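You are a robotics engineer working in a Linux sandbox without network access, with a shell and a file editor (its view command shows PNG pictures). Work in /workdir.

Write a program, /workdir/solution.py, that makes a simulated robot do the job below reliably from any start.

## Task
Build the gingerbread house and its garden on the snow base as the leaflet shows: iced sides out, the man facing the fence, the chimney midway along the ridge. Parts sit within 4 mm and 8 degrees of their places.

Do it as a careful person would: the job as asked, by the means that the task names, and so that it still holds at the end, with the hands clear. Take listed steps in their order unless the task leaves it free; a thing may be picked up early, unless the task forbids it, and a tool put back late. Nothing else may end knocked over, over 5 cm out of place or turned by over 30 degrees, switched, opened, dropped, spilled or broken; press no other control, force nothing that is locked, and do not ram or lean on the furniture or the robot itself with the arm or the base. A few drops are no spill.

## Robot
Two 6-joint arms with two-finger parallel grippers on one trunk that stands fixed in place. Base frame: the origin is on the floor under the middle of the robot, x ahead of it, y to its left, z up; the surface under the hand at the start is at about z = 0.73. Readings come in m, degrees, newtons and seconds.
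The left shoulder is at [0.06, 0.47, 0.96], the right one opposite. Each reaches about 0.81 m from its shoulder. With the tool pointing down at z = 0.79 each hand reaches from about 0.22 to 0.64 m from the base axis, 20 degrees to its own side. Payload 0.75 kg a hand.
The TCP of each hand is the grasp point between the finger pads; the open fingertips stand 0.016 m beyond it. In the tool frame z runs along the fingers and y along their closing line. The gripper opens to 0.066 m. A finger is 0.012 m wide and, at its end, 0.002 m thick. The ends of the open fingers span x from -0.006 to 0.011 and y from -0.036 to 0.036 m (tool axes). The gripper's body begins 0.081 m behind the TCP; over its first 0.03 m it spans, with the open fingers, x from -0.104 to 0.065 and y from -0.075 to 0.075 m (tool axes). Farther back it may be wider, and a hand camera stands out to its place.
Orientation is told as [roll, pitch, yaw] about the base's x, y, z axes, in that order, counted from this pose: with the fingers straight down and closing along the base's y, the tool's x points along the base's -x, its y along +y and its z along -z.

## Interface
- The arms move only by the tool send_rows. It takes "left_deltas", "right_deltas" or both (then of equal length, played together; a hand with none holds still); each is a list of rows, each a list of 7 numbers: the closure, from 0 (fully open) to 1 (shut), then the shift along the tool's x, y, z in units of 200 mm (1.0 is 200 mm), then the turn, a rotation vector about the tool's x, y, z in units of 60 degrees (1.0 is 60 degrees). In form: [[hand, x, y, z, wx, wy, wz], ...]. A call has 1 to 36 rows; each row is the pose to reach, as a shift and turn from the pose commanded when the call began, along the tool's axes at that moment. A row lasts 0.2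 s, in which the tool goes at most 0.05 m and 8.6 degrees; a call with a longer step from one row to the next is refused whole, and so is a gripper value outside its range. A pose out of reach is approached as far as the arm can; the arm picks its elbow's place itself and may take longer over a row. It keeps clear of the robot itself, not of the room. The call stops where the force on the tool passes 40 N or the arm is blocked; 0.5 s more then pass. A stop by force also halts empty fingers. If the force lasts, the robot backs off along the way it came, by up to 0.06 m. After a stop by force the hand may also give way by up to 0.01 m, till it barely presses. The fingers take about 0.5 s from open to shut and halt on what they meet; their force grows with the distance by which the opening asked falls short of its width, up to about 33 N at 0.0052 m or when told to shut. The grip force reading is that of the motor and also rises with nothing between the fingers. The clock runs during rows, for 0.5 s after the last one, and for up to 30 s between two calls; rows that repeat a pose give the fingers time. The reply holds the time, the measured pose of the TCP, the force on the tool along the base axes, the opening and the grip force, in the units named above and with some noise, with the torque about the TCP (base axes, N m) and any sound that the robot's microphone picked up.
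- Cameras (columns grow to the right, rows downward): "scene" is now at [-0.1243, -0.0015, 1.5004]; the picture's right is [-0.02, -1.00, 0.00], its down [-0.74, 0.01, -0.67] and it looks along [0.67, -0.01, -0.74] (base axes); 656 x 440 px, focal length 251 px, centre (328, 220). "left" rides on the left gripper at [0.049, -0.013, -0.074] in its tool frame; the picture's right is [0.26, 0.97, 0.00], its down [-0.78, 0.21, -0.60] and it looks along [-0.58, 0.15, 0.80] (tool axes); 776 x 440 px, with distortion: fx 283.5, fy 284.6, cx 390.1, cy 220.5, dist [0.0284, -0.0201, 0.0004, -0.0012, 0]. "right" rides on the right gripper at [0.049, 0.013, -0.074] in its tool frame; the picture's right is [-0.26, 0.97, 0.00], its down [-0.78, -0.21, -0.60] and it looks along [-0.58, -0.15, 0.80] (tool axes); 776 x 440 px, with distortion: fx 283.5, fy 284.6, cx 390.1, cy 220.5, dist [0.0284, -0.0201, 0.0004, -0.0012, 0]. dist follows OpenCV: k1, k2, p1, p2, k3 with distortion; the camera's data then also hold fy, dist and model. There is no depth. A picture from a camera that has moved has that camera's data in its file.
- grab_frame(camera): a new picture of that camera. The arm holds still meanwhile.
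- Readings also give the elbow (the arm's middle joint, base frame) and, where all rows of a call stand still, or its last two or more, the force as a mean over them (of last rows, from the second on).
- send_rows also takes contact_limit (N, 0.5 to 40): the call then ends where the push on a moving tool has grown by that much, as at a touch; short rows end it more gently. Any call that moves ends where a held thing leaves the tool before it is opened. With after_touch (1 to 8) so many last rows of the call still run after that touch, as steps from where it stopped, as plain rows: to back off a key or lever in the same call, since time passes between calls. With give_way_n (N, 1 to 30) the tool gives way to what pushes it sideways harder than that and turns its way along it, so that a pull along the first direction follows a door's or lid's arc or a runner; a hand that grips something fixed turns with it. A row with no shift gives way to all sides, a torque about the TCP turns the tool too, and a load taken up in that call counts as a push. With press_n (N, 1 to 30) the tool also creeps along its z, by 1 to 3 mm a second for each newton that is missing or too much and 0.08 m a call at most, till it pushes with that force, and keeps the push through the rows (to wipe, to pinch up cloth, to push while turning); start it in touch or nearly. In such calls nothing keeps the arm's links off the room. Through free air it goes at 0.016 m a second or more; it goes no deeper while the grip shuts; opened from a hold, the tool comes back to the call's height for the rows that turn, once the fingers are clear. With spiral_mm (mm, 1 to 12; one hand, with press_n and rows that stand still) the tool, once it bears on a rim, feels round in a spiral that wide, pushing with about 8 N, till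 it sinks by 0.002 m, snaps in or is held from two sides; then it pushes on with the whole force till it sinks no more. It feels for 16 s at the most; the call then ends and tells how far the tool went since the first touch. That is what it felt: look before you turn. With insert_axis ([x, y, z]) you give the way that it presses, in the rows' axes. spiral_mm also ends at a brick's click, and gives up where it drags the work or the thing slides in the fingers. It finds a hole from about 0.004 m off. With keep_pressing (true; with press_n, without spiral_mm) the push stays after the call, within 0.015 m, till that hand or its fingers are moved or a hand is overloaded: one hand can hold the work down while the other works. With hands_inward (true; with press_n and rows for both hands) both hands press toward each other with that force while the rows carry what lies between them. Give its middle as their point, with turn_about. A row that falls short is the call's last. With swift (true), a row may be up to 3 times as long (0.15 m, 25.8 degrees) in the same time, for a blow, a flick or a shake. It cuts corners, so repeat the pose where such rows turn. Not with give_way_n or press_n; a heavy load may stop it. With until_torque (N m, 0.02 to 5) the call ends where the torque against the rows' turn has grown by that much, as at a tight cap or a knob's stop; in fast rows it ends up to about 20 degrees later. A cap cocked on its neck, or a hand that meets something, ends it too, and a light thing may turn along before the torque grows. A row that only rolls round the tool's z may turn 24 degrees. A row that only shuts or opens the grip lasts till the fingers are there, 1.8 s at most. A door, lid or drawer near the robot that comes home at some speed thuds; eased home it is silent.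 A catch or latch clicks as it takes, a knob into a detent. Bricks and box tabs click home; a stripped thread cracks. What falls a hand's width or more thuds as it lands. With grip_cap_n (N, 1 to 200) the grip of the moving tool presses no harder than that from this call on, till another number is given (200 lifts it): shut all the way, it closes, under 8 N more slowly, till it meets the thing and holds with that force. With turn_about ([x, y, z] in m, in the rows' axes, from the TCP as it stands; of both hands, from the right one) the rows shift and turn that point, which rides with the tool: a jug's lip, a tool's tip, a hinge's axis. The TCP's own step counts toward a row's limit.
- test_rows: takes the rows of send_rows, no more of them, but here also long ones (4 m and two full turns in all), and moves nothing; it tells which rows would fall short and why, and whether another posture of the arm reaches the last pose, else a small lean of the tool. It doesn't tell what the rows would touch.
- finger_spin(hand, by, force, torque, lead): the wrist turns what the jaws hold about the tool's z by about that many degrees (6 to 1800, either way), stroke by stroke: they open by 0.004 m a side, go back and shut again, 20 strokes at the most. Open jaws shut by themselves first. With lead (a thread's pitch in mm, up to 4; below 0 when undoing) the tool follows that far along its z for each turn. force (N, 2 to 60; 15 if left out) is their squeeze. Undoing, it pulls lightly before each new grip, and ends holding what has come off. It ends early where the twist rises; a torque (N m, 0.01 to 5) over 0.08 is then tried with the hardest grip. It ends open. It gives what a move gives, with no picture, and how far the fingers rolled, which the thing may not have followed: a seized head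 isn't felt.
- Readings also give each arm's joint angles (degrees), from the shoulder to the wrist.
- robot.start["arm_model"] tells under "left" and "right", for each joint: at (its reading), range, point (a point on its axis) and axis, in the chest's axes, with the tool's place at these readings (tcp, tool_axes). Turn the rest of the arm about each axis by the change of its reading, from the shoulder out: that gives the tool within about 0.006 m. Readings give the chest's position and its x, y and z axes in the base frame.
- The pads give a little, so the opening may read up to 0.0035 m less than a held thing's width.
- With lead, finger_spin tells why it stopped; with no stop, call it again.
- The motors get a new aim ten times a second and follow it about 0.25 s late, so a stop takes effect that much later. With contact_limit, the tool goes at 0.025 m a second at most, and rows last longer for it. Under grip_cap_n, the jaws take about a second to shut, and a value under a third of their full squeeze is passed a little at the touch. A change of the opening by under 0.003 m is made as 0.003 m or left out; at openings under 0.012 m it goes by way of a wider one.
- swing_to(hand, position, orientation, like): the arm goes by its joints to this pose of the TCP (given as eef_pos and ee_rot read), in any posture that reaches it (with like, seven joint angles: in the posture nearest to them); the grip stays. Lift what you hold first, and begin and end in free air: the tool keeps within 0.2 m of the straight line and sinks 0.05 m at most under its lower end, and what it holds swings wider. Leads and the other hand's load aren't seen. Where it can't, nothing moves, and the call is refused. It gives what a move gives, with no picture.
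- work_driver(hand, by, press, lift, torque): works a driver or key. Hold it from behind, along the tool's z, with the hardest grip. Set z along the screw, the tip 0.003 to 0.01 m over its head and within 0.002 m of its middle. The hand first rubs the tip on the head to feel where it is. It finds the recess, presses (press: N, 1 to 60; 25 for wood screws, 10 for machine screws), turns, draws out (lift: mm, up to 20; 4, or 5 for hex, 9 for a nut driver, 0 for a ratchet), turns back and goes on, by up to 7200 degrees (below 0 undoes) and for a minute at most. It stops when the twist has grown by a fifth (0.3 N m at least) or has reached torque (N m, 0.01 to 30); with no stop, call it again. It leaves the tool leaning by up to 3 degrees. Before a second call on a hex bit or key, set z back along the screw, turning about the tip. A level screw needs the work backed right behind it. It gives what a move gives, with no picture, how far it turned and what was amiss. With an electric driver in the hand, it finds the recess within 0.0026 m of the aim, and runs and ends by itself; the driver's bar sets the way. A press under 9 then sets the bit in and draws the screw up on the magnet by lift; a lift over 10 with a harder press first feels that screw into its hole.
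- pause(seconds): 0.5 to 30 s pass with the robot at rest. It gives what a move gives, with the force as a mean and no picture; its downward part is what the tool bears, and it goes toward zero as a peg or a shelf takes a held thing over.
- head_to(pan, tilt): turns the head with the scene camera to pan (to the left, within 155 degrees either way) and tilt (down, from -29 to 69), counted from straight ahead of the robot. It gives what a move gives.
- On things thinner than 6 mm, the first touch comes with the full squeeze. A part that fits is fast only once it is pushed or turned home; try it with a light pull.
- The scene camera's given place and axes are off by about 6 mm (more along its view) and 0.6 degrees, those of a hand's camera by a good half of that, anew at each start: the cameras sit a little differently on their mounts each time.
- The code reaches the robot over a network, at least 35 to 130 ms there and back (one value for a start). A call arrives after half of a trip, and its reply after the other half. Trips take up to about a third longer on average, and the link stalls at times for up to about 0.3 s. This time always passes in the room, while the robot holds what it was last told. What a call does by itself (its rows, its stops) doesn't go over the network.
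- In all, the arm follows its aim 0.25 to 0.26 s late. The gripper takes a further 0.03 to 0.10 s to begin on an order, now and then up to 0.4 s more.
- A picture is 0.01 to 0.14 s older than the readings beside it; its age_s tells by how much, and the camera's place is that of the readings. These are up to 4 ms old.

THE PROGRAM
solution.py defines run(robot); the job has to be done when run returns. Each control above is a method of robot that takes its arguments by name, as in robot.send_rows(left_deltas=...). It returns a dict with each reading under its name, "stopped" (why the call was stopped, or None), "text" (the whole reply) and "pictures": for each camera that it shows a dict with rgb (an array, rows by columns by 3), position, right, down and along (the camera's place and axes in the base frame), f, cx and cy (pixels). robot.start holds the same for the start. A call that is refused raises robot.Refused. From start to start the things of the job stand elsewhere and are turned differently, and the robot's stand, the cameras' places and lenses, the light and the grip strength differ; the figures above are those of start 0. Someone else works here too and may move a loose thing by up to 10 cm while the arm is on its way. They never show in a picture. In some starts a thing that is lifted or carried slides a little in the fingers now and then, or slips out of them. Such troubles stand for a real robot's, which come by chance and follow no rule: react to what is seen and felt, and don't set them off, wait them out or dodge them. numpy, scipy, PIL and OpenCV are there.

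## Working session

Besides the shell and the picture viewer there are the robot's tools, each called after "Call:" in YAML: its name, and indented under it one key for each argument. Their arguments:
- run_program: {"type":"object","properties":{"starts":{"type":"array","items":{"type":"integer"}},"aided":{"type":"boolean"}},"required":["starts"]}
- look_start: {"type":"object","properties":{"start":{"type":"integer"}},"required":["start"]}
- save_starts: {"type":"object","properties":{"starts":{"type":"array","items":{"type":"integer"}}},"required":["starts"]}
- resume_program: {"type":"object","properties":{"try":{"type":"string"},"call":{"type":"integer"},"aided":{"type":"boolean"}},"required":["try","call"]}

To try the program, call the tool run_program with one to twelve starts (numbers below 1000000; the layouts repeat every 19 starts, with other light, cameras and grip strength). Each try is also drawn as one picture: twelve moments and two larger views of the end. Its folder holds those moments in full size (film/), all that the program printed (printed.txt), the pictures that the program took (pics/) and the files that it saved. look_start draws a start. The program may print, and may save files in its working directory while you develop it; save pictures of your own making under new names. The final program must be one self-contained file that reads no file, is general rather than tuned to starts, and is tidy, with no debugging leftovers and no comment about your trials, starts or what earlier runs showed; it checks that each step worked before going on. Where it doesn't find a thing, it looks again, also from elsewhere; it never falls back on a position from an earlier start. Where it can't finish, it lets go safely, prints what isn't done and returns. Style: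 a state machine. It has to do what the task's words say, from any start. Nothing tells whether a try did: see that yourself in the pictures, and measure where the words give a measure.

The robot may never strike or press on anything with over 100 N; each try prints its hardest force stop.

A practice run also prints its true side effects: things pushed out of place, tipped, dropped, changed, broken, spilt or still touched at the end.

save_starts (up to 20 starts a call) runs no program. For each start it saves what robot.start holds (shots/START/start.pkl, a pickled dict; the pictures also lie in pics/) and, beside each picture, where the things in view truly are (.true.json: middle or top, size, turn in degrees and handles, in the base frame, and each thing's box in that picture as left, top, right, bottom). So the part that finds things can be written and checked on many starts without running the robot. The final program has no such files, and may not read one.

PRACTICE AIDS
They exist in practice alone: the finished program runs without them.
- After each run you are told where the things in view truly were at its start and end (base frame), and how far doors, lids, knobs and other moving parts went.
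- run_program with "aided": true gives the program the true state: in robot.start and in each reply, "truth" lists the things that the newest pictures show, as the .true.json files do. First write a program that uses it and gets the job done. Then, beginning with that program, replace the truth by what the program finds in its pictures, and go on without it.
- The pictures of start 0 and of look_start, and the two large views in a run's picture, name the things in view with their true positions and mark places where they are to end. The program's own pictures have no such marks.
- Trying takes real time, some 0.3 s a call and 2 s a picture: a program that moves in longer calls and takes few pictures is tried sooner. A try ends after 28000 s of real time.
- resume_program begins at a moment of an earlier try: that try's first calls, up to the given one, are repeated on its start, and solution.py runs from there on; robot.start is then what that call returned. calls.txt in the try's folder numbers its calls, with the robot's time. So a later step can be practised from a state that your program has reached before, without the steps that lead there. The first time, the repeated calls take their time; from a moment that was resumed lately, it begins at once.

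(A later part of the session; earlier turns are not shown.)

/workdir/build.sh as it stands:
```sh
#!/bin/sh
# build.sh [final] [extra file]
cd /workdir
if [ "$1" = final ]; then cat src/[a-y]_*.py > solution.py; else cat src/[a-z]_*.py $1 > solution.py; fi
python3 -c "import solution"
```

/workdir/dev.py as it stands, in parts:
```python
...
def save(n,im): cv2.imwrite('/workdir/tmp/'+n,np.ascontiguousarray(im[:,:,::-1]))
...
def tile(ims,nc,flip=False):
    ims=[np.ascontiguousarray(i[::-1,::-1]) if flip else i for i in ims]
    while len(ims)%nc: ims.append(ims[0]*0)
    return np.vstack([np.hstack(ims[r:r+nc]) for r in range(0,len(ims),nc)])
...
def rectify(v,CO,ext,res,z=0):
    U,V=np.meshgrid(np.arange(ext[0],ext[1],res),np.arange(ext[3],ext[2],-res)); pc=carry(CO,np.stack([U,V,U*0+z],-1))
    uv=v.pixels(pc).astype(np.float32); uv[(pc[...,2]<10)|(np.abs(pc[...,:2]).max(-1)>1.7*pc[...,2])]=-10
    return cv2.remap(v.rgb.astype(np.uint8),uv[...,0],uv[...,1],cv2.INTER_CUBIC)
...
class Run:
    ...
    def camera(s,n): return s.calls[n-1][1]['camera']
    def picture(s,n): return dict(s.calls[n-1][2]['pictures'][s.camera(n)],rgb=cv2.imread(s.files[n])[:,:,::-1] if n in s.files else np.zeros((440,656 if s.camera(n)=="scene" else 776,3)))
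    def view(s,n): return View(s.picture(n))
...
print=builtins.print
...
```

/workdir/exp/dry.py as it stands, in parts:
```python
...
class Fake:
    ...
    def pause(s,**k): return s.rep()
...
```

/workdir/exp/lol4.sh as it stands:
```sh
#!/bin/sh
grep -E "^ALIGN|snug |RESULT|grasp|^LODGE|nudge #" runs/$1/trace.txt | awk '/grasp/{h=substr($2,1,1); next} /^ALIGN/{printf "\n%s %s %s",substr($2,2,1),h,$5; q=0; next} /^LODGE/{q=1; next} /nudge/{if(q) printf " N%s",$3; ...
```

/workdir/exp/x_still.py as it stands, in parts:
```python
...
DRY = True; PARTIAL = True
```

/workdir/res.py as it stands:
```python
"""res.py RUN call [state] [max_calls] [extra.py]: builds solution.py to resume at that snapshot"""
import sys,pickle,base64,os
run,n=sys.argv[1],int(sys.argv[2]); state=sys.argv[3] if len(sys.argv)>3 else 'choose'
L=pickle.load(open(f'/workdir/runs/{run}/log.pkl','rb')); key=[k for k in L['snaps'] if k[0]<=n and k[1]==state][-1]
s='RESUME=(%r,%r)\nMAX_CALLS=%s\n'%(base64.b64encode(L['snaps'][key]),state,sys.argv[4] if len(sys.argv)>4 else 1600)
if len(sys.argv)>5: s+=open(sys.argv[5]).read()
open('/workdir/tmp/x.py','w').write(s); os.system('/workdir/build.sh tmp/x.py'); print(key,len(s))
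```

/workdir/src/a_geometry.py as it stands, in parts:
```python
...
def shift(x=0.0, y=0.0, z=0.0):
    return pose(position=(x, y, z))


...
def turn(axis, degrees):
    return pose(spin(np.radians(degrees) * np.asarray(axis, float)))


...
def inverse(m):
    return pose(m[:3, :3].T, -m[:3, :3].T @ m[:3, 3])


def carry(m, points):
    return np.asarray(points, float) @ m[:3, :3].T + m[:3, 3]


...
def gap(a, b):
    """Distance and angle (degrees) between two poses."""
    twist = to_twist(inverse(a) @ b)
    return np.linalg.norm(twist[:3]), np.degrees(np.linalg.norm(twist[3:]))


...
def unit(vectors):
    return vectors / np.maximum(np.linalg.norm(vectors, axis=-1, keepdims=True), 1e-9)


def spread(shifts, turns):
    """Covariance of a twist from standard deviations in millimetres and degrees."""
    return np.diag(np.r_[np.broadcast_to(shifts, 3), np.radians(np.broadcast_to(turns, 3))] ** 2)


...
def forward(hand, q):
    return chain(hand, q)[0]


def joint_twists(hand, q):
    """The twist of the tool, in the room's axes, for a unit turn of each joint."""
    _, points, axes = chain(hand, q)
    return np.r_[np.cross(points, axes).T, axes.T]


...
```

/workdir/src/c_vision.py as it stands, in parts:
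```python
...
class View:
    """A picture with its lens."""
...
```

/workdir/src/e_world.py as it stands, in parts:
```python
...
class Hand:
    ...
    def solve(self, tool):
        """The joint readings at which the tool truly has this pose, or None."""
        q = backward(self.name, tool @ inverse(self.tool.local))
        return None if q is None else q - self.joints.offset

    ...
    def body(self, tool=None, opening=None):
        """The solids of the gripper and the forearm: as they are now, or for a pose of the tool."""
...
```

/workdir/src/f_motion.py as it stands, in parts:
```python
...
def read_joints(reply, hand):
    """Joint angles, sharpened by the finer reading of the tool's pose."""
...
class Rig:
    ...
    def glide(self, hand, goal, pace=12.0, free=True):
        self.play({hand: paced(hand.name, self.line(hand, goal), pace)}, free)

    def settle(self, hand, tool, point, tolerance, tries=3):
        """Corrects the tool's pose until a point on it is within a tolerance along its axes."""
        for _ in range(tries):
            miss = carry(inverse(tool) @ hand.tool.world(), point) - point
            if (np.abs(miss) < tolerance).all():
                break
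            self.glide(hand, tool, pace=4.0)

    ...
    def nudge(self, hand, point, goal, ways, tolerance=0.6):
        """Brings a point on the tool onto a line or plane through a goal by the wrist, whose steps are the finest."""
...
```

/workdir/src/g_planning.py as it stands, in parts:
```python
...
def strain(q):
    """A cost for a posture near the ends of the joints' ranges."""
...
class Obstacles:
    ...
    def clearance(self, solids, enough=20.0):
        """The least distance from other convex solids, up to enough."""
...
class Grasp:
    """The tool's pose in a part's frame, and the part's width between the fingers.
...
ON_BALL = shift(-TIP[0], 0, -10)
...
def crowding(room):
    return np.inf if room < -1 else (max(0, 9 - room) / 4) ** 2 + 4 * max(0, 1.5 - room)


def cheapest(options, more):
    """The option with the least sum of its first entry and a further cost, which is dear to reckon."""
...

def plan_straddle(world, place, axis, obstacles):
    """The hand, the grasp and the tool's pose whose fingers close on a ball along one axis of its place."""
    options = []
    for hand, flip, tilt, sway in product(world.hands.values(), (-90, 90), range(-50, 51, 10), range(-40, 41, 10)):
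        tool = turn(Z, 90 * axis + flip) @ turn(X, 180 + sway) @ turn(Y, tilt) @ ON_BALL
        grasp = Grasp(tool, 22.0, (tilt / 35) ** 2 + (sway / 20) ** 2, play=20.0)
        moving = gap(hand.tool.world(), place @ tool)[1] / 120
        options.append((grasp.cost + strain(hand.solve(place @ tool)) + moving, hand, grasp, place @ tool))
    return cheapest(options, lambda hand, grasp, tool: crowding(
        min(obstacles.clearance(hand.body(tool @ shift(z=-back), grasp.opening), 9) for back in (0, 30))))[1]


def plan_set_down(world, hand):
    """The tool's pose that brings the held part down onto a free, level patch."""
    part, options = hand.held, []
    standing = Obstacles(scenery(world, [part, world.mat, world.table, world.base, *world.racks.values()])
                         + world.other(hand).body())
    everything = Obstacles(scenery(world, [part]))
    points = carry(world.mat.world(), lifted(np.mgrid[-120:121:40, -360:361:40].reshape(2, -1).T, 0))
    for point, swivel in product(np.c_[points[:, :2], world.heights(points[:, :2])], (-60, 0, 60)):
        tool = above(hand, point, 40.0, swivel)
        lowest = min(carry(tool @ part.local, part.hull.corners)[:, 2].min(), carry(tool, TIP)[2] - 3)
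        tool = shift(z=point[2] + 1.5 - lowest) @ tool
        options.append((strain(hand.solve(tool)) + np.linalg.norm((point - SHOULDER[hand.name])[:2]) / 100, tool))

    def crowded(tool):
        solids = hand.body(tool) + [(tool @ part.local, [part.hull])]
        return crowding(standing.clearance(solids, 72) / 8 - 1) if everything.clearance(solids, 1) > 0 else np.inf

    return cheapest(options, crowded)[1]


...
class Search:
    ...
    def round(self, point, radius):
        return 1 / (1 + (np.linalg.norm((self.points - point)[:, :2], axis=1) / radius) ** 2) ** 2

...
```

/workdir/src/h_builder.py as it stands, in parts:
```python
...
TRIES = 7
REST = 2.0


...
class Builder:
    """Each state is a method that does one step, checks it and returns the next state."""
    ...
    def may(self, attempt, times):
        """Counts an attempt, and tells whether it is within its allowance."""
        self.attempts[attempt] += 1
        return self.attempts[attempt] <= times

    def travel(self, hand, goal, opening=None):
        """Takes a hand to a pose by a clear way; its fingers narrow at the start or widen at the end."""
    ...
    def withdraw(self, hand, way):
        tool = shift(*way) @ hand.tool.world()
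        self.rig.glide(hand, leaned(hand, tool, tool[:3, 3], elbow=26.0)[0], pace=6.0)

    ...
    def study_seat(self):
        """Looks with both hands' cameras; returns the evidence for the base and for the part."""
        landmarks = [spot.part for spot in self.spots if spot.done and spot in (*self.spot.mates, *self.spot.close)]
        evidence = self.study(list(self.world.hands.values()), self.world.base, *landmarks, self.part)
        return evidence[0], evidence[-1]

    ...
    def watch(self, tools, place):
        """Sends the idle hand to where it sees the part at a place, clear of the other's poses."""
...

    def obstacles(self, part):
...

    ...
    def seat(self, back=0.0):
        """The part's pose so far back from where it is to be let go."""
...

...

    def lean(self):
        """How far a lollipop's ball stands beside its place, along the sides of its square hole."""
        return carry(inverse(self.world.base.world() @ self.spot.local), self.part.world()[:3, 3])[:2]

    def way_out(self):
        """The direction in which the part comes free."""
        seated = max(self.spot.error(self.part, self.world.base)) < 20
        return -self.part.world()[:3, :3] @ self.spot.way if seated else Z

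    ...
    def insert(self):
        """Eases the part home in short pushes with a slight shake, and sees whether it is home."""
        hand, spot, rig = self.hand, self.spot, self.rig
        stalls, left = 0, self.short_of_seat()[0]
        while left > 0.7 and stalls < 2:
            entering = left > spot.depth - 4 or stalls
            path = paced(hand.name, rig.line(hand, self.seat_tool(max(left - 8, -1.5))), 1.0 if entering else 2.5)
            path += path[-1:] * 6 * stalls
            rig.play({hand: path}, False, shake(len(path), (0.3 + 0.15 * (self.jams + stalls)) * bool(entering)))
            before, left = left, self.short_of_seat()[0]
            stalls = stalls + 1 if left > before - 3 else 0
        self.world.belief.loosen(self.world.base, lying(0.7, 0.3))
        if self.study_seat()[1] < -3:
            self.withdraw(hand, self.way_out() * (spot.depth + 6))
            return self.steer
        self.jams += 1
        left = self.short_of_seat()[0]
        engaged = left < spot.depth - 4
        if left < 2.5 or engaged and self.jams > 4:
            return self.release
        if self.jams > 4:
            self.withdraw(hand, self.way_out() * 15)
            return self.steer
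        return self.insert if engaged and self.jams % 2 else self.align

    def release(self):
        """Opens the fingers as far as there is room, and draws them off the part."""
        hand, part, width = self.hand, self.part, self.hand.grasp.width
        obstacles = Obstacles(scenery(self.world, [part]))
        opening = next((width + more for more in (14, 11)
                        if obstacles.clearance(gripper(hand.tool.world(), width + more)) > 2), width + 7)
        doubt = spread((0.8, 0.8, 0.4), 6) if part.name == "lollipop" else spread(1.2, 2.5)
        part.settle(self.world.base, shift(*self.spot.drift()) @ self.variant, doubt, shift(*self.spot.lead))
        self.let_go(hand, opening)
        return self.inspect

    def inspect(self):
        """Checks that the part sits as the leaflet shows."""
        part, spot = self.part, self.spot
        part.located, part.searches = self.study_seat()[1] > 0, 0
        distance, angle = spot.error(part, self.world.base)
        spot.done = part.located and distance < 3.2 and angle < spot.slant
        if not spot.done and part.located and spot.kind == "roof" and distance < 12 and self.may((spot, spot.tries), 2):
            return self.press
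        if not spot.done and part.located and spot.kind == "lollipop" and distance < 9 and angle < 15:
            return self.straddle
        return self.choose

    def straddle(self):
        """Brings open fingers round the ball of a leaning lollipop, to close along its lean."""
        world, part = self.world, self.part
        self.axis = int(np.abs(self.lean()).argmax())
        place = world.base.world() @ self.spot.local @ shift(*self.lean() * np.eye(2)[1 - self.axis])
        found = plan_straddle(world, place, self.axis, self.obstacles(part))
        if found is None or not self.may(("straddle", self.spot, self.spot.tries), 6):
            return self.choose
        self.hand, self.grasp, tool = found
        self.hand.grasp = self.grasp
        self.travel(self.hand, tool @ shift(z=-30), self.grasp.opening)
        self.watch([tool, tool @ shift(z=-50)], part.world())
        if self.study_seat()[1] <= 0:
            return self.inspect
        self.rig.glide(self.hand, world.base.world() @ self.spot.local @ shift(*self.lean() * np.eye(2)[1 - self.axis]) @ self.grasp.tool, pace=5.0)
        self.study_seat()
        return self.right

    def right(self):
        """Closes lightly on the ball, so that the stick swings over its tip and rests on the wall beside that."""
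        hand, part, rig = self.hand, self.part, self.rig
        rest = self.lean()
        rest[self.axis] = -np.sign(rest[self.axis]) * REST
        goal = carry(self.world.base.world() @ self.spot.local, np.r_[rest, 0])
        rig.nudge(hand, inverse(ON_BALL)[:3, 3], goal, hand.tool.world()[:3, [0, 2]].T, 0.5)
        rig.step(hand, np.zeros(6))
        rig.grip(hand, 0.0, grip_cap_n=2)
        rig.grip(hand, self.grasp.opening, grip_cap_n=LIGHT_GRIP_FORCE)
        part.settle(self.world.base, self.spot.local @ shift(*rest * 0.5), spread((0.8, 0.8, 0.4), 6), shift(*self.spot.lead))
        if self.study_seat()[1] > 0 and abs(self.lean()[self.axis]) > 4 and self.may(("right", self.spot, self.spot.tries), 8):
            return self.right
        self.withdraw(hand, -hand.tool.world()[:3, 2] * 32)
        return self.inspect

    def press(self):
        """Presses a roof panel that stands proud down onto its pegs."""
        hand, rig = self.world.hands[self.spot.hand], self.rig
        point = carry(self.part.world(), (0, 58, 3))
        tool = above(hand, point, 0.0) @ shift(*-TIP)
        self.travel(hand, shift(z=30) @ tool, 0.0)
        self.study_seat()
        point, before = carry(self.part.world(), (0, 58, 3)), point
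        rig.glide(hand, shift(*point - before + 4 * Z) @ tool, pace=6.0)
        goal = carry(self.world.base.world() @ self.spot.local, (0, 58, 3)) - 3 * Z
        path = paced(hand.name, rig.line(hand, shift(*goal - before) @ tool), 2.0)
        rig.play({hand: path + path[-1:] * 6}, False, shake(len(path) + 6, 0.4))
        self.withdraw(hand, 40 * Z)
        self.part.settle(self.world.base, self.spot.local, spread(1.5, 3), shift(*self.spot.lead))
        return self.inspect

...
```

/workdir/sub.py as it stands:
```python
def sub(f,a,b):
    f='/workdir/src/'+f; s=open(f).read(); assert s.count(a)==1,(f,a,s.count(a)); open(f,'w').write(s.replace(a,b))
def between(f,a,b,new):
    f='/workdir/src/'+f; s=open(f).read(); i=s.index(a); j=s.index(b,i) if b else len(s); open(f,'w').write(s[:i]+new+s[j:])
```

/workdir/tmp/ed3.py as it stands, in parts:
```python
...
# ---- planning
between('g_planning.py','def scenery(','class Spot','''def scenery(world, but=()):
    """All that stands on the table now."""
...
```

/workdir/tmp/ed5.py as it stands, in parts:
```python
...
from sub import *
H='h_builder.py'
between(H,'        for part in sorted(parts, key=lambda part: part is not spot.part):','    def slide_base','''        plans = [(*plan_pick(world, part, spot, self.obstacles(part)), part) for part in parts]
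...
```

```bash
cd /workdir && cat > exp/taus.py <<'E'
from dev import *
import sys
R=Run(sys.argv[1]); C=R.calls; h=sys.argv[2]; a,b=map(int,sys.argv[3].split('-')); q0=None
for i in range(a,b):
    r=C[i][2]
    if h+'_joint angles' not in r: continue
    q=read_joints(r,h); q0=q if q0 is None else q0
    T=joint_twists(h,q); p=forward(h,q)[:3,3]; Jv=(T[:3]+np.cross(T[3:].T,p).T)/1000
    F=np.array(r.get(h+'_mean force',r[h+'_contact_force'])); tau=Jv.T@np.array(r[h+'_contact_force'])+T[3:].T@np.array(r[h+'_ft_torque'])
    print(i,'%.1f'%r['t'],' '.join('%d'%round(100*v) for v in np.degrees(q-q0)[1:5]),'|',' '.join('%d'%round(100*v) for v in tau[1:5]),end=' ;; ' if i%2==0 else '\n')
E
python3 exp/taus.py 030_start2 right 12-70
```

```text
12 11.9 0 0 0 0 | -39 -107 5 -77 ;; 13 12.7 -3 5 0 -3 | -18 -110 -4 -90
14 14.3 -6 5 0 -1 | -4 -85 5 -73 ;; 15 15.9 -10 8 0 -1 | -48 -119 -7 -84
16 17.5 -10 8 0 -1 | -41 -81 2 -52 ;; 17 19.1 -12 8 1 0 | -42 -84 5 -55
18 20.6 -13 -1 0 41 | 51 117 5 76 ;; 19 23.2 -16 -5 0 39 | 58 79 -3 42
20 25.8 -16 -18 0 38 | 74 71 11 27 ;; 21 28.4 -16 -26 -9 41 | 60 51 7 16
22 31.0 -17 -23 -9 41 | 18 11 -8 -2 ;; 23 33.6 -17 -30 -9 44 | 36 35 -2 13
24 36.2 -20 -29 -9 43 | 10 1 -1 -8 ;; 25 38.8 -19 -31 -10 39 | 24 10 -5 -4
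26 41.4 -21 -31 -10 40 | 24 34 21 20 ;; 27 42.4 -21 -31 -10 40 | -31 -62 9 -41
28 43.4 -21 -32 -10 40 | 17 70 -1 53 ;; 29 44.4 -21 -32 -10 40 | -32 -70 13 -51
30 45.4 -22 -31 -10 41 | -42 -67 -4 -40 ;; 31 46.4 -22 -31 -10 41 | 26 -18 0 -26
32 47.4 -22 -31 -10 41 | 25 -25 16 -35 ;; 33 48.4 -22 -32 -9 41 | 51 100 16 66
34 49.2 -23 -32 -9 41 | 17 -24 5 -30 ;; 35 50.2 -23 -32 -9 41 | 15 -28 -10 -33
36 51.2 -23 -32 -10 41 | 5 -36 12 -34 ;; 37 52.2 -23 -32 -21 41 | 2 -23 23 -23
38 53.2 -24 -35 -21 40 | 75 98 3 49 ;; 39 54.2 -23 -35 -21 30 | -78 -122 6 -71
40 55.0 -23 -33 -21 20 | -56 -110 -1 -70 ;; 41 56.0 -25 -28 -21 17 | -55 -88 13 -51
42 57.0 -25 -27 -21 17 | -88 -121 5 -65 ;; 43 58.0 -26 -26 -21 18 | -30 -99 -12 -73
44 59.0 -27 -23 -21 16 | -10 -80 -4 -66 ;; 45 60.0 -27 -22 -22 17 | 2 -44 -5 -41
46 61.0 -29 -18 -30 14 | -9 -36 -5 -27 ;; 47 62.0 -30 -34 -31 75 | 80 162 -19 107
48 63.0 -29 -33 -12 58 | -20 -31 -2 -13 ;; 49 64.0 -30 -32 -12 56 | -9 7 1 13
50 65.0 -30 -33 -12 56 | -25 -8 19 9 ;; 51 66.0 -30 -33 -12 56 | 38 16 15 1
52 67.0 -30 -34 -12 56 | 26 4 13 -8 ;; 53 68.0 -30 -34 -12 56 | -34 -33 -12 -11
54 69.0 -30 -34 -12 56 | -22 -12 -10 4 ;; 55 70.0 -30 -35 -12 55 | -32 -26 16 -6
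56 71.0 -28 -37 -12 53 | 8 -5 21 -4 ;; 57 72.0 -28 -37 -12 53 | 22 18 -2 8
58 73.0 -29 -38 -13 53 | 42 27 3 5 ;; 59 74.0 -29 -38 -13 53 | 45 27 -4 7
60 75.0 -28 -39 -13 52 | 15 6 -3 1 ;; 61 76.0 -30 -32 -12 39 | -71 -90 8 -43
62 77.0 -30 -31 -12 29 | -107 -144 2 -76 ;; 63 78.0 -29 -30 -21 20 | -56 -103 1 -62
64 79.0 -30 -30 -21 50 | 96 141 7 79 ;; 65 80.0 -31 -30 -21 51 | 56 77 -3 44
66 81.0 -30 -32 -21 49 | 37 78 -2 54 ;; 67 82.0 -28 -37 -21 53 | 22 79 -4 61
68 83.0 -29 -38 -21 53 | 21 52 6 39 ;; 69 83.8 -28 -39 -21 52 | 35 84 33 61
```

```bash
cd /workdir
cat > tmp/e.py <<'E'
from sub import *
between('h_builder.py','    def straddle(self):','    def press(self):','''    def straddle(self):
        """Brings open fingers round the ball of a leaning lollipop, across the corner that it leans to."""
        world = self.world
        self.corner = unit(np.r_[np.sign(self.lean()), 0])
        found = plan_straddle(world, world.base.world() @ self.spot.local, self.corner, self.obstacles(self.part))
        if found is None or not self.may(("straddle", self.spot, self.spot.tries), 4):
            return self.choose
        self.hand, self.grasp, tool = found
        self.hand.grasp = self.grasp
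        self.travel(self.hand, tool @ shift(z=-30), self.grasp.opening)
        self.watch([tool, tool @ shift(z=-50)], self.part.world())
        if self.study_seat()[1] <= 0:
            return self.inspect
        self.rig.glide(self.hand, world.base.world() @ self.spot.local @ self.grasp.tool, pace=5.0)
        self.study_seat()
        return self.right

    def right(self):
        """Lays the stick fully into a corner, or flips it from there into the corner in which its tip is."""
        hand, rig, lean = self.hand, self.rig, self.lean()
        along, aside = lean @ self.corner[:2], abs(np.cross(self.corner, np.r_[lean, 0])[2])
        if np.abs(lean).max() < UPRIGHT or aside > 5.5 or not self.may(("right", self.spot, self.spot.tries), 12):
            self.withdraw(hand, -hand.tool.world()[:3, 2] * 35)
            return self.inspect
        stop = shift(*self.corner * np.sign(along) * (-REST if abs(along) > 7 else 9.0))
        tool = self.world.base.world() @ self.spot.local @ stop @ self.grasp.tool
        rig.glide(hand, tool, pace=4.0)
        rig.nudge(hand, inverse(self.grasp.tool)[:3, 3], carry(tool, inverse(self.grasp.tool)[:3, 3]), tool[:3, [0, 2]].T, 0.5)
        rig.grip(hand, CAGE, grip_cap_n=200)
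        rig.grip(hand, self.grasp.opening)
        self.part.settle(self.world.base, self.spot.local, spread((0.8, 0.8, 0.4), 6), shift(*self.spot.lead))
        self.study_seat()
        return self.right

''')
sub('h_builder.py','REST = 2.0\n','REST, CAGE, UPRIGHT = 2.3, 22.5, 3.6\n')
between('g_planning.py','def plan_straddle(','def plan_set_down(','''def plan_straddle(world, place, way, obstacles):
    """The hand, the grasp and the tool's pose whose fingers close on a ball along a level way in its place."""
    options, bearing = [], np.degrees(np.arctan2(way[1], way[0]))
    for hand, flip, tilt, sway in product(world.hands.values(), (-90, 90), range(-50, 51, 10), range(-40, 41, 10)):
        tool = turn(Z, bearing + flip) @ turn(X, 180 + sway) @ turn(Y, tilt) @ ON_BALL @ shift(z=2)
        grasp = Grasp(tool, 22.0, (tilt / 35) ** 2 + (sway / 20) ** 2, play=27.0)
        moving = gap(hand.tool.world(), place @ tool)[1] / 120
        options.append((grasp.cost + strain(hand.solve(place @ tool)) + moving, hand, grasp, place @ tool))
    return cheapest(options, lambda hand, grasp, tool: crowding(
        min(obstacles.clearance(hand.body(tool @ shift(z=-back), grasp.opening), 14) for back in (0, 30)) - 5))[1]


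''')
E
python3 tmp/e.py
cat > exp/x_right.py <<'E'
def dev_setup(b):
    for s in b.spots:
        if s.kind != 'lollipop': s.tries = TRIES
    b.may = lambda a, t, old=b.may: True if a[0] in ('straddle', 'right') else old(a, t)
    old_right, old_inspect, old_lean = Builder.right, Builder.inspect, Builder.lean
    def right(b):
        before, h, g = b.lean(), b.hand, b.rig.grip
        H = b.world.base.world() @ b.spot.local; marks = []
        def plane():
            T = inverse(H) @ h.tool.world(); n = T[:3, 1]
            return T[:3, 3] @ n / (n @ b.corner) * np.sign(before @ b.corner[:2])
        def grip(*a, **k):
            marks.append(plane()); g(*a, **k)
        b.rig.grip = grip; n = TAP.n
        if np.abs(before).max() < UPRIGHT:
            if globals().get('HOLD'):
                b.rig.robot.pause(seconds=10); b.study_seat(); print('    TRIAL later', b.lean())
            fake = [b.corner[:2] * 5.5 * (1 if TAP.n % 2 else -1)]
            b.lean = lambda: fake.pop() if fake else old_lean(b)
        r = old_right(b); del b.rig.grip; b.__dict__.pop('lean', None)
        if marks: print('    TRIAL', h.name[0], 'N%d' % (TAP.n - n), before, np.array(marks), '=>', b.lean(), 'OK' if np.abs(b.lean()).max() < UPRIGHT else '')
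        return r
    right.__name__ = 'right'; Builder.right = right
    def inspect(b):
        r = old_inspect(b)
        if b.spot.done:
            b.spot.done = False
            return b.straddle
        return r
    inspect.__name__ = 'inspect'; Builder.inspect = inspect
PARTIAL = True; DRY = True
E
python3 res.py 026_start2 260 post 300 exp/x_right.py
```

```text
(260, 'post') 130809
```

Call:
resume_program:
  try: "026_start2"
  call: 260
  aided: true

```text
start 2: the program ran to its end; ended at 677 s after 302 calls; force stops 0; side effects: none; picture: runs/031_start2/film.png
truly, at the start (base frame, m): snow base middle [0.449, -0.002, 0.746], turned -117.0 degrees; gingerbread side wall middle [0.357, 0.335, 0.776], turned -90.0 degrees; gingerbread side wall middle [0.409, 0.335, 0.776], turned -90.0 degrees; gingerbread front gable middle [0.617, 0.335, 0.797], turned -90.0 degrees; gingerbread back gable middle [0.565, 0.335, 0.797], turned -90.0 degrees; gingerbread roof panel middle [0.461, 0.335, 0.784], turned -90.0 degrees; gingerbread roof panel middle [0.513, 0.335, 0.784], turned -90.0 degrees; gingerbread chimney middle [0.567, -0.325, 0.773], turned -90.0 degrees; forked tree half middle [0.432, -0.235, 0.771], turned -90.0 degrees; pointed tree half middle [0.497, -0.235, 0.774], turned -90.0 degrees; forked tree half middle [0.432, -0.325, 0.771], turned -90.0 degrees; pointed tree half middle [0.497, -0.325, 0.774], turned -90.0 degrees; gingerbread fence middle [0.367, -0.231, 0.76], turned -90.0 degrees; gingerbread fence middle [0.367, -0.329, 0.76], turned -90.0 degrees; gingerbread man middle [0.562, -0.223, 0.771], turned -90.0 degrees; red lollipop middle [0.629, -0.315, 0.772], turned -90.0 degrees
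truly, at the end (base frame, m): snow base middle [0.43, 0.003, 0.746], turned -42.0 degrees; gingerbread side wall middle [0.357, 0.335, 0.776], turned -90.0 degrees; gingerbread side wall middle [0.409, 0.335, 0.776], turned -90.0 degrees; gingerbread front gable middle [0.617, 0.335, 0.797], turned -90.0 degrees; gingerbread back gable middle [0.565, 0.335, 0.797], turned -90.0 degrees; gingerbread roof panel middle [0.461, 0.335, 0.784], turned -90.0 degrees; gingerbread roof panel middle [0.513, 0.335, 0.784], turned -90.0 degrees; gingerbread chimney middle [0.567, -0.325, 0.773], turned -90.0 degrees; forked tree half middle [0.432, -0.235, 0.771], turned -90.0 degrees; pointed tree half middle [0.497, -0.235, 0.774], turned -90.0 degrees; forked tree half middle [0.432, -0.325, 0.771], turned -90.0 degrees; pointed tree half middle [0.497, -0.325, 0.774], turned -90.0 degrees; gingerbread fence middle [0.367, -0.231, 0.76], turned -90.0 degrees; gingerbread fence middle [0.367, -0.329, 0.76], turned -90.0 degrees; gingerbread man middle [0.562, -0.223, 0.771], turned -90.0 degrees; red lollipop middle [0.399, 0.127, 0.777], turned 6.0 degrees
NOTES 58 right loll j1 BAD; 75 right loll j1 BAD; 91 right loll j1 BAD; 105 right loll j1 BAD; 142 right loll j1 BAD; 254 right loll j1 BAD; 287 right loll j1 BAD; 301 not done: right lollipop
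OFF [] calls 302 t 676.6 real 504 cpu 44
```

```bash
cd /workdir && grep -E "TRIAL|RESULT|closed|Error|blocked|STOP" runs/031_start2/trace.txt | sed 's/  */ /g; s/\[ /[/g; s/ lollipop//; s/jams [0-9]//; s/TRIAL//' | cut -c1-120 | head -70
```

```text
 RESULT right True  [1.2 0.9] [0.9 0.1 0.7] true [1.8 0.3 0.6 0. 1. ]
  r N7 [1.2 -0.1] [8.9 8.9] => [6.1 -6.3] 
  r N5 [6.1 -6.3] [-1.8 -2.4] => [-5.6 -1.9] 
  r N5 [-5.6 -1.9] [8.8 7.9] => [-6.4 4.3] 
  r N7 [-6.4 4.3] [-2.4 -2.7] => [-5.5 -7.8] 
 RESULT right False  [5.3 10.5] [-3.1 -4.3 0.8] true None
  r N8 [-5.3 -7.8] [-1.8 -3.1] => [6.8 -4.5] 
 RESULT right False  [4.7 8.7] [3.9 -2.7 0.5] true None
  r N6 [6.8 -4.4] [-2.2 -3.1] => [4.7 7.7] 
 RESULT right False  [5.5 8.6] [2.8 4.6 0.6] true None
  r N5 [4.9 7.5] [-1.8 0.6] => [-7. 7.9] 
 RESULT right False  [6. 10.7] [-3.7 4.7 0.3] true None
  r N5 [-6.7 7.4] [-2.1 -2.3] => [2.3 -0.9] OK
  r N9 [2.3 -0.9] [-9. -8.6] => [-6.8 7.6] 
  r N7 [-6.8 7.6] [-2.7 -3.4] => [7. -3.5] 
  r N6 [7. -3.5] [-2.6 -2.8] => [6.9 7.7] 
 RESULT right False  [6. 10.3] [4. 4.4 0.6] true None
  r N7 [6.9 7.4] [-2. -2.4] => [-6.6 -7.5] 
  r N6 [-6.6 -7.5] [-2.5 -4.4] => [6.4 2. ] 
  r N5 [6.4 2. ] [8.8 9.1] => [6.3 7. ] 
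  r N5 [6.3 7. ] [-2.3 -2.8] => [-7. -7.9] 
  r N6 [-7. -7.9] [-2. -3.7] => [6.7 1.7] 
  r N5 [6.7 1.7] [8.5 8.3] => [6.9 7.5] 
  r N6 [6.9 7.5] [-1.9 -1.7] => [-0.3 -2.3] OK
  r N6 [-0.3 -2.3] [9.5 10.9] => [-7. -7.8] 
  r N7 [-7. -7.8] [-2.7 -3.5] => [6.6 0.1] 
  r N9 [6.6 0.1] [9.4 10. ] => [6.8 7.5] 
  r N7 [6.8 7.5] [-2.3 -0.9] => [-6.5 -7.7] 
  r N9 [-6.5 -7.7] [-2.2 -2.5] => [6.5 0.4] 
  r N6 [6.5 0.4] [9.5 10.7] => [6.9 7.5] 
  r N6 [6.9 7.5] [-2.5 -2.7] => [-1.3 -2.9] OK
  r N6 [-1.3 -2.9] [9.4 10.9] => [-6.9 -8. ] 
  r N7 [-6.9 -8. ] [-2.7 0. ] => [6.8 -8.3] 
 RESULT right False  [6.3 11. ] [4. -4.9 0.3] true None
  r N10 [6.9 -8. ] [-2.7 -2.9] => [-6.8 7.5] 
  r N8 [-6.8 7.5] [-2.6 -1.8] => [7.1 -7.8] 
  r N6 [7.1 -7.8] [-1.9 -2. ] => [-5. -7.7] 
 RESULT right False  [5.4 9.8] [-3.2 -4.3 0.4] true None
  r N7 [-5.3 -7.9] [-2.1 -1.6] => [6.9 -8.4] 
```

```bash
cd /workdir && cp -r src old/src_031
cat > tmp/e.py <<'E'
from sub import *
between('h_builder.py','    def straddle(self):','    def press(self):','')
between('h_builder.py','    def lean(self):','    def way_out(self):','')
sub('h_builder.py','REST, CAGE, UPRIGHT = 2.3, 22.5, 3.6\n','')
sub('h_builder.py','''        if not spot.done and part.located and spot.kind == "lollipop" and distance < 9 and angle < 15:
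            return self.straddle
''','')
between('g_planning.py','def plan_straddle(','def plan_set_down(','')
sub('h_builder.py','''            return self.release
        if self.jams > 4:''','''            return self.balance if spot.kind == "lollipop" else self.release
        if self.jams > 4:''')
sub('h_builder.py','''    def release(self):''','''    def balance(self):
        """Centres a lollipop's ball over its wide hole, so that it stands on its tip when it is let go."""
        self.rig.nudge(self.hand, self.part.local[:3, 3], self.seat()[:3, 3], [Z])
        return self.release

    def release(self):''')
E
python3 tmp/e.py
cat > exp/x_lol.py <<'E'
def dev_setup(b):
    for s in b.spots:
        if s.kind != 'lollipop': s.tries = TRIES
    left = [30]
    def review(b):
        if not left[0]: return b.finish
        left[0] -= 1
        b.attempts.clear()
        for s in b.spots:
            if s.kind == 'lollipop': s.done, s.tries = False, 0
        return b.choose
    Builder.review = review
    count = [0]
    def balance(b):
        count[0] += 1; mode = count[0] % 2; hand = b.hand
        print('LODGE')
        if mode:
            b.rig.grip(hand, 3.6, grip_cap_n=3); print('      soft', hand.opening, hand.squeeze)
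        hand.held = None
        b.rig.nudge(hand, b.part.local[:3, 3], b.seat()[:3, 3], [Z])
        hand.held = b.part
        return b.release
    Builder.balance = balance
MAX_CALLS = 620
PARTIAL = True
E
cat > exp/lol4.sh <<'E'
#!/bin/sh
grep -E "^ALIGN|snug |RESULT|grasp|^LODGE|nudge #|soft" runs/$1/trace.txt | awk '/grasp/{h=substr($2,1,1); next} /^ALIGN/{a=sprintf("\n%s%s %s",substr($2,2,1),h,$5); q=0; next} /^LODGE/{q=1; printf "%s",a; next} /soft/{printf " S%.0f",$3; next} /nudge/{if(q) printf " N%s",$3; next} /snug/{sub(/.*snug/,""); sub(/y \[.*/,""); printf "%s",$0; next} /RESULT/{sub(/true.*/,""); sub(/.*lollipop/,""); sub(/jams [0-9]/,""); printf " =>%s",$0}' | sed 's/  */ /g; s/\[ /[/g; s/False/-/; s/True/OK/; s/ball //; s/tip //; s/hop //'
E
./build.sh exp/x_lol.py
```

```text
(no output)
```

Call:
run_program:
  starts: [2,18]
  aided: true

```text
start 2: the program ran to its end; ended at 815 s after 622 calls; force stops 0; side effects: house pop is still touched; picture: runs/032_start2/film.png
truly, at the start (base frame, m): snow base middle [0.449, -0.002, 0.746], turned -117.0 degrees; gingerbread side wall middle [0.357, 0.335, 0.776], turned -90.0 degrees; gingerbread side wall middle [0.409, 0.335, 0.776], turned -90.0 degrees; gingerbread front gable middle [0.617, 0.335, 0.797], turned -90.0 degrees; gingerbread back gable middle [0.565, 0.335, 0.797], turned -90.0 degrees; gingerbread roof panel middle [0.461, 0.335, 0.784], turned -90.0 degrees; gingerbread roof panel middle [0.513, 0.335, 0.784], turned -90.0 degrees; gingerbread chimney middle [0.567, -0.325, 0.773], turned -90.0 degrees; forked tree half middle [0.432, -0.235, 0.771], turned -90.0 degrees; pointed tree half middle [0.497, -0.235, 0.774], turned -90.0 degrees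; forked tree half middle [0.432, -0.325, 0.771], turned -90.0 degrees; pointed tree half middle [0.497, -0.325, 0.774], turned -90.0 degrees; gingerbread fence middle [0.367, -0.231, 0.76], turned -90.0 degrees; gingerbread fence middle [0.367, -0.329, 0.76], turned -90.0 degrees; gingerbread man middle [0.562, -0.223, 0.771], turned -90.0 degrees; red lollipop middle [0.629, -0.315, 0.772], turned -90.0 degrees
truly, at the end (base frame, m): snow base middle [0.427, 0.003, 0.746], turned -41.0 degrees; gingerbread side wall middle [0.357, 0.335, 0.776], turned -90.0 degrees; gingerbread side wall middle [0.409, 0.335, 0.776], turned -90.0 degrees; gingerbread front gable middle [0.617, 0.335, 0.797], turned -90.0 degrees; gingerbread back gable middle [0.565, 0.335, 0.797], turned -90.0 degrees; gingerbread roof panel middle [0.461, 0.335, 0.784], turned -90.0 degrees; gingerbread roof panel middle [0.513, 0.335, 0.784], turned -90.0 degrees; gingerbread chimney middle [0.567, -0.325, 0.773], turned -90.0 degrees; forked tree half middle [0.432, -0.235, 0.771], turned -90.0 degrees; pointed tree half middle [0.497, -0.235, 0.774], turned -90.0 degrees; forked tree half middle [0.432, -0.325, 0.771], turned -90.0 degrees; pointed tree half middle [0.497, -0.325, 0.774], turned -90.0 degrees; gingerbread fence middle [0.367, -0.231, 0.76], turned -90.0 degrees; gingerbread fence middle [0.367, -0.329, 0.76], turned -90.0 degrees; gingerbread man middle [0.562, -0.223, 0.771], turned -90.0 degrees; red lollipop middle [0.554, -0.015, 0.777], turned 176.0 degrees
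NOTES 92 left lolli j1 BAD; 316 right loll j1 BAD; 348 right loll j1 BAD; 387 right loll j1 BAD; 484 right loll j1 BAD; 517 right loll j1 BAD; 621 not done: left lollipop; 621 not done: right lollipop
OFF [] calls 622 t 814.5 real 1211 cpu 87

start 18: the program ran to its end; ended at 826 s after 622 calls; force stops 0; side effects: house pop is still touched; picture: runs/032_start18/film.png
truly, at the start (base frame, m): snow base middle [0.451, 0.016, 0.746], turned -172.0 degrees; gingerbread side wall middle [0.357, 0.335, 0.776], turned -90.0 degrees; gingerbread side wall middle [0.409, 0.335, 0.776], turned -90.0 degrees; gingerbread front gable middle [0.617, 0.335, 0.797], turned -90.0 degrees; gingerbread back gable middle [0.565, 0.335, 0.797], turned -90.0 degrees; gingerbread roof panel middle [0.461, 0.335, 0.784], turned -90.0 degrees; gingerbread roof panel middle [0.513, 0.335, 0.784], turned -90.0 degrees; gingerbread chimney middle [0.567, -0.325, 0.773], turned -90.0 degrees; forked tree half middle [0.432, -0.235, 0.771], turned -90.0 degrees; pointed tree half middle [0.497, -0.235, 0.774], turned -90.0 degrees; forked tree half middle [0.432, -0.325, 0.771], turned -90.0 degrees; pointed tree half middle [0.497, -0.325, 0.774], turned -90.0 degrees; gingerbread fence middle [0.367, -0.231, 0.76], turned -90.0 degrees; gingerbread fence middle [0.367, -0.329, 0.76], turned -90.0 degrees; gingerbread man middle [0.562, -0.223, 0.771], turned -90.0 degrees; red lollipop middle [0.629, -0.315, 0.772], turned -90.0 degrees
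truly, at the end (base frame, m): snow base middle [0.428, -0.001, 0.746], turned -38.0 degrees; gingerbread side wall middle [0.357, 0.335, 0.776], turned -90.0 degrees; gingerbread side wall middle [0.409, 0.335, 0.776], turned -90.0 degrees; gingerbread front gable middle [0.617, 0.335, 0.797], turned -90.0 degrees; gingerbread back gable middle [0.565, 0.335, 0.797], turned -90.0 degrees; gingerbread roof panel middle [0.461, 0.335, 0.784], turned -90.0 degrees; gingerbread roof panel middle [0.513, 0.335, 0.784], turned -90.0 degrees; gingerbread chimney middle [0.567, -0.325, 0.773], turned -90.0 degrees; forked tree half middle [0.432, -0.235, 0.771], turned -90.0 degrees; pointed tree half middle [0.497, -0.235, 0.774], turned -90.0 degrees; forked tree half middle [0.432, -0.325, 0.771], turned -90.0 degrees; pointed tree half middle [0.497, -0.325, 0.774], turned -90.0 degrees; gingerbread fence middle [0.367, -0.231, 0.76], turned -90.0 degrees; gingerbread fence middle [0.366, -0.329, 0.76], turned -90.0 degrees; gingerbread man middle [0.562, -0.223, 0.771], turned -90.0 degrees; red lollipop middle [0.385, 0.12, 0.777], turned -144.0 degrees
NOTES 116 left lolli j1 BAD; 149 left lolli j1 BAD; 219 right loll j1 BAD; 279 left lolli j1 BAD; 375 left lolli j1 BAD; 439 right loll j1 BAD; 474 right loll j1 BAD; 580 right loll j1 BAD; 609 right loll j1 BAD; 621 not done: right lollipop
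OFF [] calls 622 t 825.5 real 1250 cpu 89
```

```bash
cd /workdir && exp/lol4.sh 032_start2; echo; exp/lol4.sh 032_start18
```

```text
lr 73 S4 N2 [-0.3 0. 0.8] [-0.2 0.1] [-0. -0.1 -0. ] => - [3.6 6.8] [1.4 -3.3 0.7] 
ll 111 N3 [0.2 -0.5 1. ] [-0.3 -0.3] [-1.3 1.3 0.3] => OK [0.7 1.4] [0.5 -0. 0.4] 
rr 145 S5 N0 [0.1 0.3 1.1] [0.3 0.2] [0.1 -0.6 -1.2] => OK [0.8 0.6] [-0.1 0.3 0.8] 
ll 198 N0 [-0. 0. 0.5] [0.1 0.2] [-0.2 0.1 -0.9] => OK [0.5 0.5] [0.3 0.1 0.4] 
rr 231 S5 N2 [0.2 0.1 1.4] [-0.1 0.1] [-0.1 -0. 0.1] => OK [0.7 0.7] [-0. -0.3 0.6] 
ll 265 N2 [-0.4 -0.2 0.9] [-0.4 -0.3] [0.1 -0.4 0.1] => OK [0.4 0.1] [0.3 -0.1 0.3] 
rr 297 S4 N3 [-0.2 -0.3 1.9] [0. 0.1] [0.7 -0.1 0.1] => - [4.3 6.5] [0.9 4.2 0.6] 
rr 329 N4 [-0.3 0.2 0.8] [-0.4 0.5] [-0.5 -0.9 -0.6] => - [3.5 6.6] [-3. -1.7 0.6] 
rr 364 S4 N2 [-0.3 -0.4 1.6] [-0. -0.1] [0.2 0.2 0.4] => - [3.2 5.3] [-3. 0.9 0.7] 
rr 401 N0 [-0.1 0.1 1. ] [-0.5 0.2] [0.2 0.7 -0.9] => OK [0.9 0.3] [-0.4 0.4 0.7] 
ll 435 S4 N3 [-0.4 -0.4 0.6] [-0.1 -0.6] [1.6 1.2 0.1] => OK [1.3 1.4] [1. -0.8 0.4] 
rr 468 N0 [0.2 -0.4 1. ] [-0. -0.3] [0.2 0.6 0. ] => - [3.8 6.3] [-0.4 3.7 0.8] 
rr 497 S4 N3 [-0.3 0. 1.5] [-0.3 -0.7] [0.8 0.1 0.3] => - [6. 11.3] [-4. -4.5 0.7] 
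rr 531 N2 [0.5 0.1 1.1] [0.1 0.1] [-0.2 -0.1 -0.2] => OK [0.8 0.5] [-0. 0.4 0.7] 
ll 561 S4 N2 [-0.3 0. 0.7] [-0.7 -0.1] [1.2 -0.1 0.2] => OK [0.8 1. ] [0. -0.7 0.3] 
rr 595 N2 [-0.1 0.4 3.7] [-0.1 0.4] [0.1 0.3 0.2] => OK [0.8 0.3] [0. 0.3 0.7] 

lr 98 S5 N0 [0.5 0. 0.6] [0.7 0.5] [-1. -0.2 -0.4] => - [3.5 6.8] [0.3 -3.4 0.4] 
ll 132 N0 [0.3 0.1 1.8] [0.5 0. ] [-0.5 0.3 -1.3] => - [4.1 7.3] [-4. -0.7 0.4] 
ll 163 S5 N0 [0.2 -0.1 0.1] [0.3 -0.2] [-0.1 -0. -0.2] => OK [0.8 1.5] [-0.7 -0.2 0.4] 
rr 202 N2 [0.3 -0.3 0.8] [-0. -0.7] [-0. -0. 0.3] => - [4.2 8.4] [-0.1 -4.2 0.5] 
rr 232 S5 N0 [0.1 0.3 0.9] [-0. 1.] [-0. -0.2 -0.3] => OK [0.9 0.4] [-0.4 0.6 0.6] 
ll 264 N2 [-0.1 0.6 1.9] [0.3 0.3] [-0.5 -0.7 0.2] => - [3.8 6.6] [-1.2 3.6 0.5] 
ll 293 S5 N0 [-0. 0.4 1. ] [0. 0.7] [-0.1 -0. -0.1] => OK [0.7 0.7] [-0.1 0.6 0.4] 
rr 326 N0 [0.3 -0. 2.2] [0.6 0.7] [-0.1 -1.3 -2.9] => OK [1. 0.3] [0.6 0.6 0.6] 
ll 358 S5 N0 [0.4 -0.1 1.1] [0.2 -0.2] [-0.1 0. -0.1] => - [4. 6.6] [3.4 -1.9 0.6] 
ll 388 N1 [-0.4 0.1 1.2] [-0.7 -0.1] [0. -0. 0.1] => OK [0.7 0.4] [-0.3 0.1 0.7] 
rr 420 S5 N2 [0.1 -0.4 1.3] [-0.6 0.2] [1.3 1.1 0.7] => - [4.5 8.1] [2.5 -3.7 0.5] 
rr 452 N5 [-0.1 0.5 2. ] [-0.2 1.1] [0.4 -1.2 -1.5] => - [5.7 10.2] [3.8 4.3 0.5] 
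rr 490 S5 N3 [0.2 -0.2 0.8] [0.1 -0.2] [-0.9 -0.8 -0.4] => OK [1.3 1.6] [-1.1 -0.1 0.6] 
ll 529 N0 [0.5 -0.3 1.6] [0.7 -0.4] [0.2 0.1 -0.6] => OK [0.5 0.5] [0.2 -0. 0.5] 
rr 565 S5 N0 [-0.1 0.5 1.4] [0.4 0.5] [0.6 -1.3 -1.2] => - [4.7 9.1] [-3.1 -3.5 0.4] 
rr 595 N1 [-0.1 -0.1 1.3] [-0.3 0.4] [-0.2 1.2 0.5] => - [4.7 8.5] [-2.2 -4.1 0.4] 
```

```bash
cd /workdir
ls shots; python3 - <<'E'
import json,glob
for s in range(19):
    fs=glob.glob(f'/workdir/shots/{s}/**/*scene*.true.json',recursive=True)
    if not fs: print(s,'-'); continue
    T=json.load(open(fs[0])); T=T if isinstance(T,list) else T.get('things',T)
    out=[]
    for t in T:
        if 'lolli' in t['name'] or 'board' in t['name']: out.append((t['name'][:12],[round(v*1000) for v in t['centre']],t.get('yaw'),t.get('tilt')))
    print(s,out)
E
```

```text
0
1
10
11
12
13
14
15
16
17
18
2
3
4
5
6
7
8
9
0 [('red lollipop', [603, -312, 754], -153.0, 65)]
1 [('red lollipop', [689, -209, 741], 91.0, 90)]
2 [('red lollipop', [629, -315, 772], -90.0, 0)]
3 [('red lollipop', [679, -323, 772], -90.0, 0)]
4 [('red lollipop', [679, -315, 772], -90.0, 0)]
5 [('red lollipop', [629, -315, 772], -90.0, 0)]
6 [('red lollipop', [629, -315, 772], -90.0, 0)]
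7 [('red lollipop', [529, -315, 772], -90.0, 0)]
8 [('red lollipop', [629, -315, 772], -90.0, 0)]
9 [('red lollipop', [649, -316, 759], 101.0, 34)]
10 [('red lollipop', [629, -315, 772], -90.0, 0)]
11 [('red lollipop', [644, -148, 741], -108.0, 90)]
12 [('red lollipop', [629, -315, 772], -90.0, 0)]
13 [('red lollipop', [594, -324, 772], 41.0, 0)]
14 [('red lollipop', [629, -250, 772], -90.0, 0)]
15 [('red lollipop', [514, -342, 749], 13.0, 90)]
16 [('red lollipop', [649, -311, 759], 86.0, 34)]
17 [('red lollipop', [593, -341, 741], 118.0, 90)]
18 [('red lollipop', [629, -315, 772], -90.0, 0)]
```

```bash
cd /workdir && cat > exp/lolmap.py <<'E'
from dev import *
ims=[]
for s in range(19):
    S=pickle.load(open(f'/workdir/shots/{s}/start.pkl','rb')); v=View(S['pictures']['scene'])
    dx={1:50,3:50,4:50,13:-50,17:-50,7:-100,15:-100}.get(s,0)
    im=rectify(v,inverse(v.stated)@shift(dx,0,750)@turn(Z,-90),(-60,460,500,800),1.7)
    im=np.ascontiguousarray(im); cv2.putText(im,str(s),(4,16),0,0.6,(255,255,0),2); ims.append(im)
save('m.png',tile(ims,4))
E
python3 exp/lolmap.py
```

```text
(no output)
```

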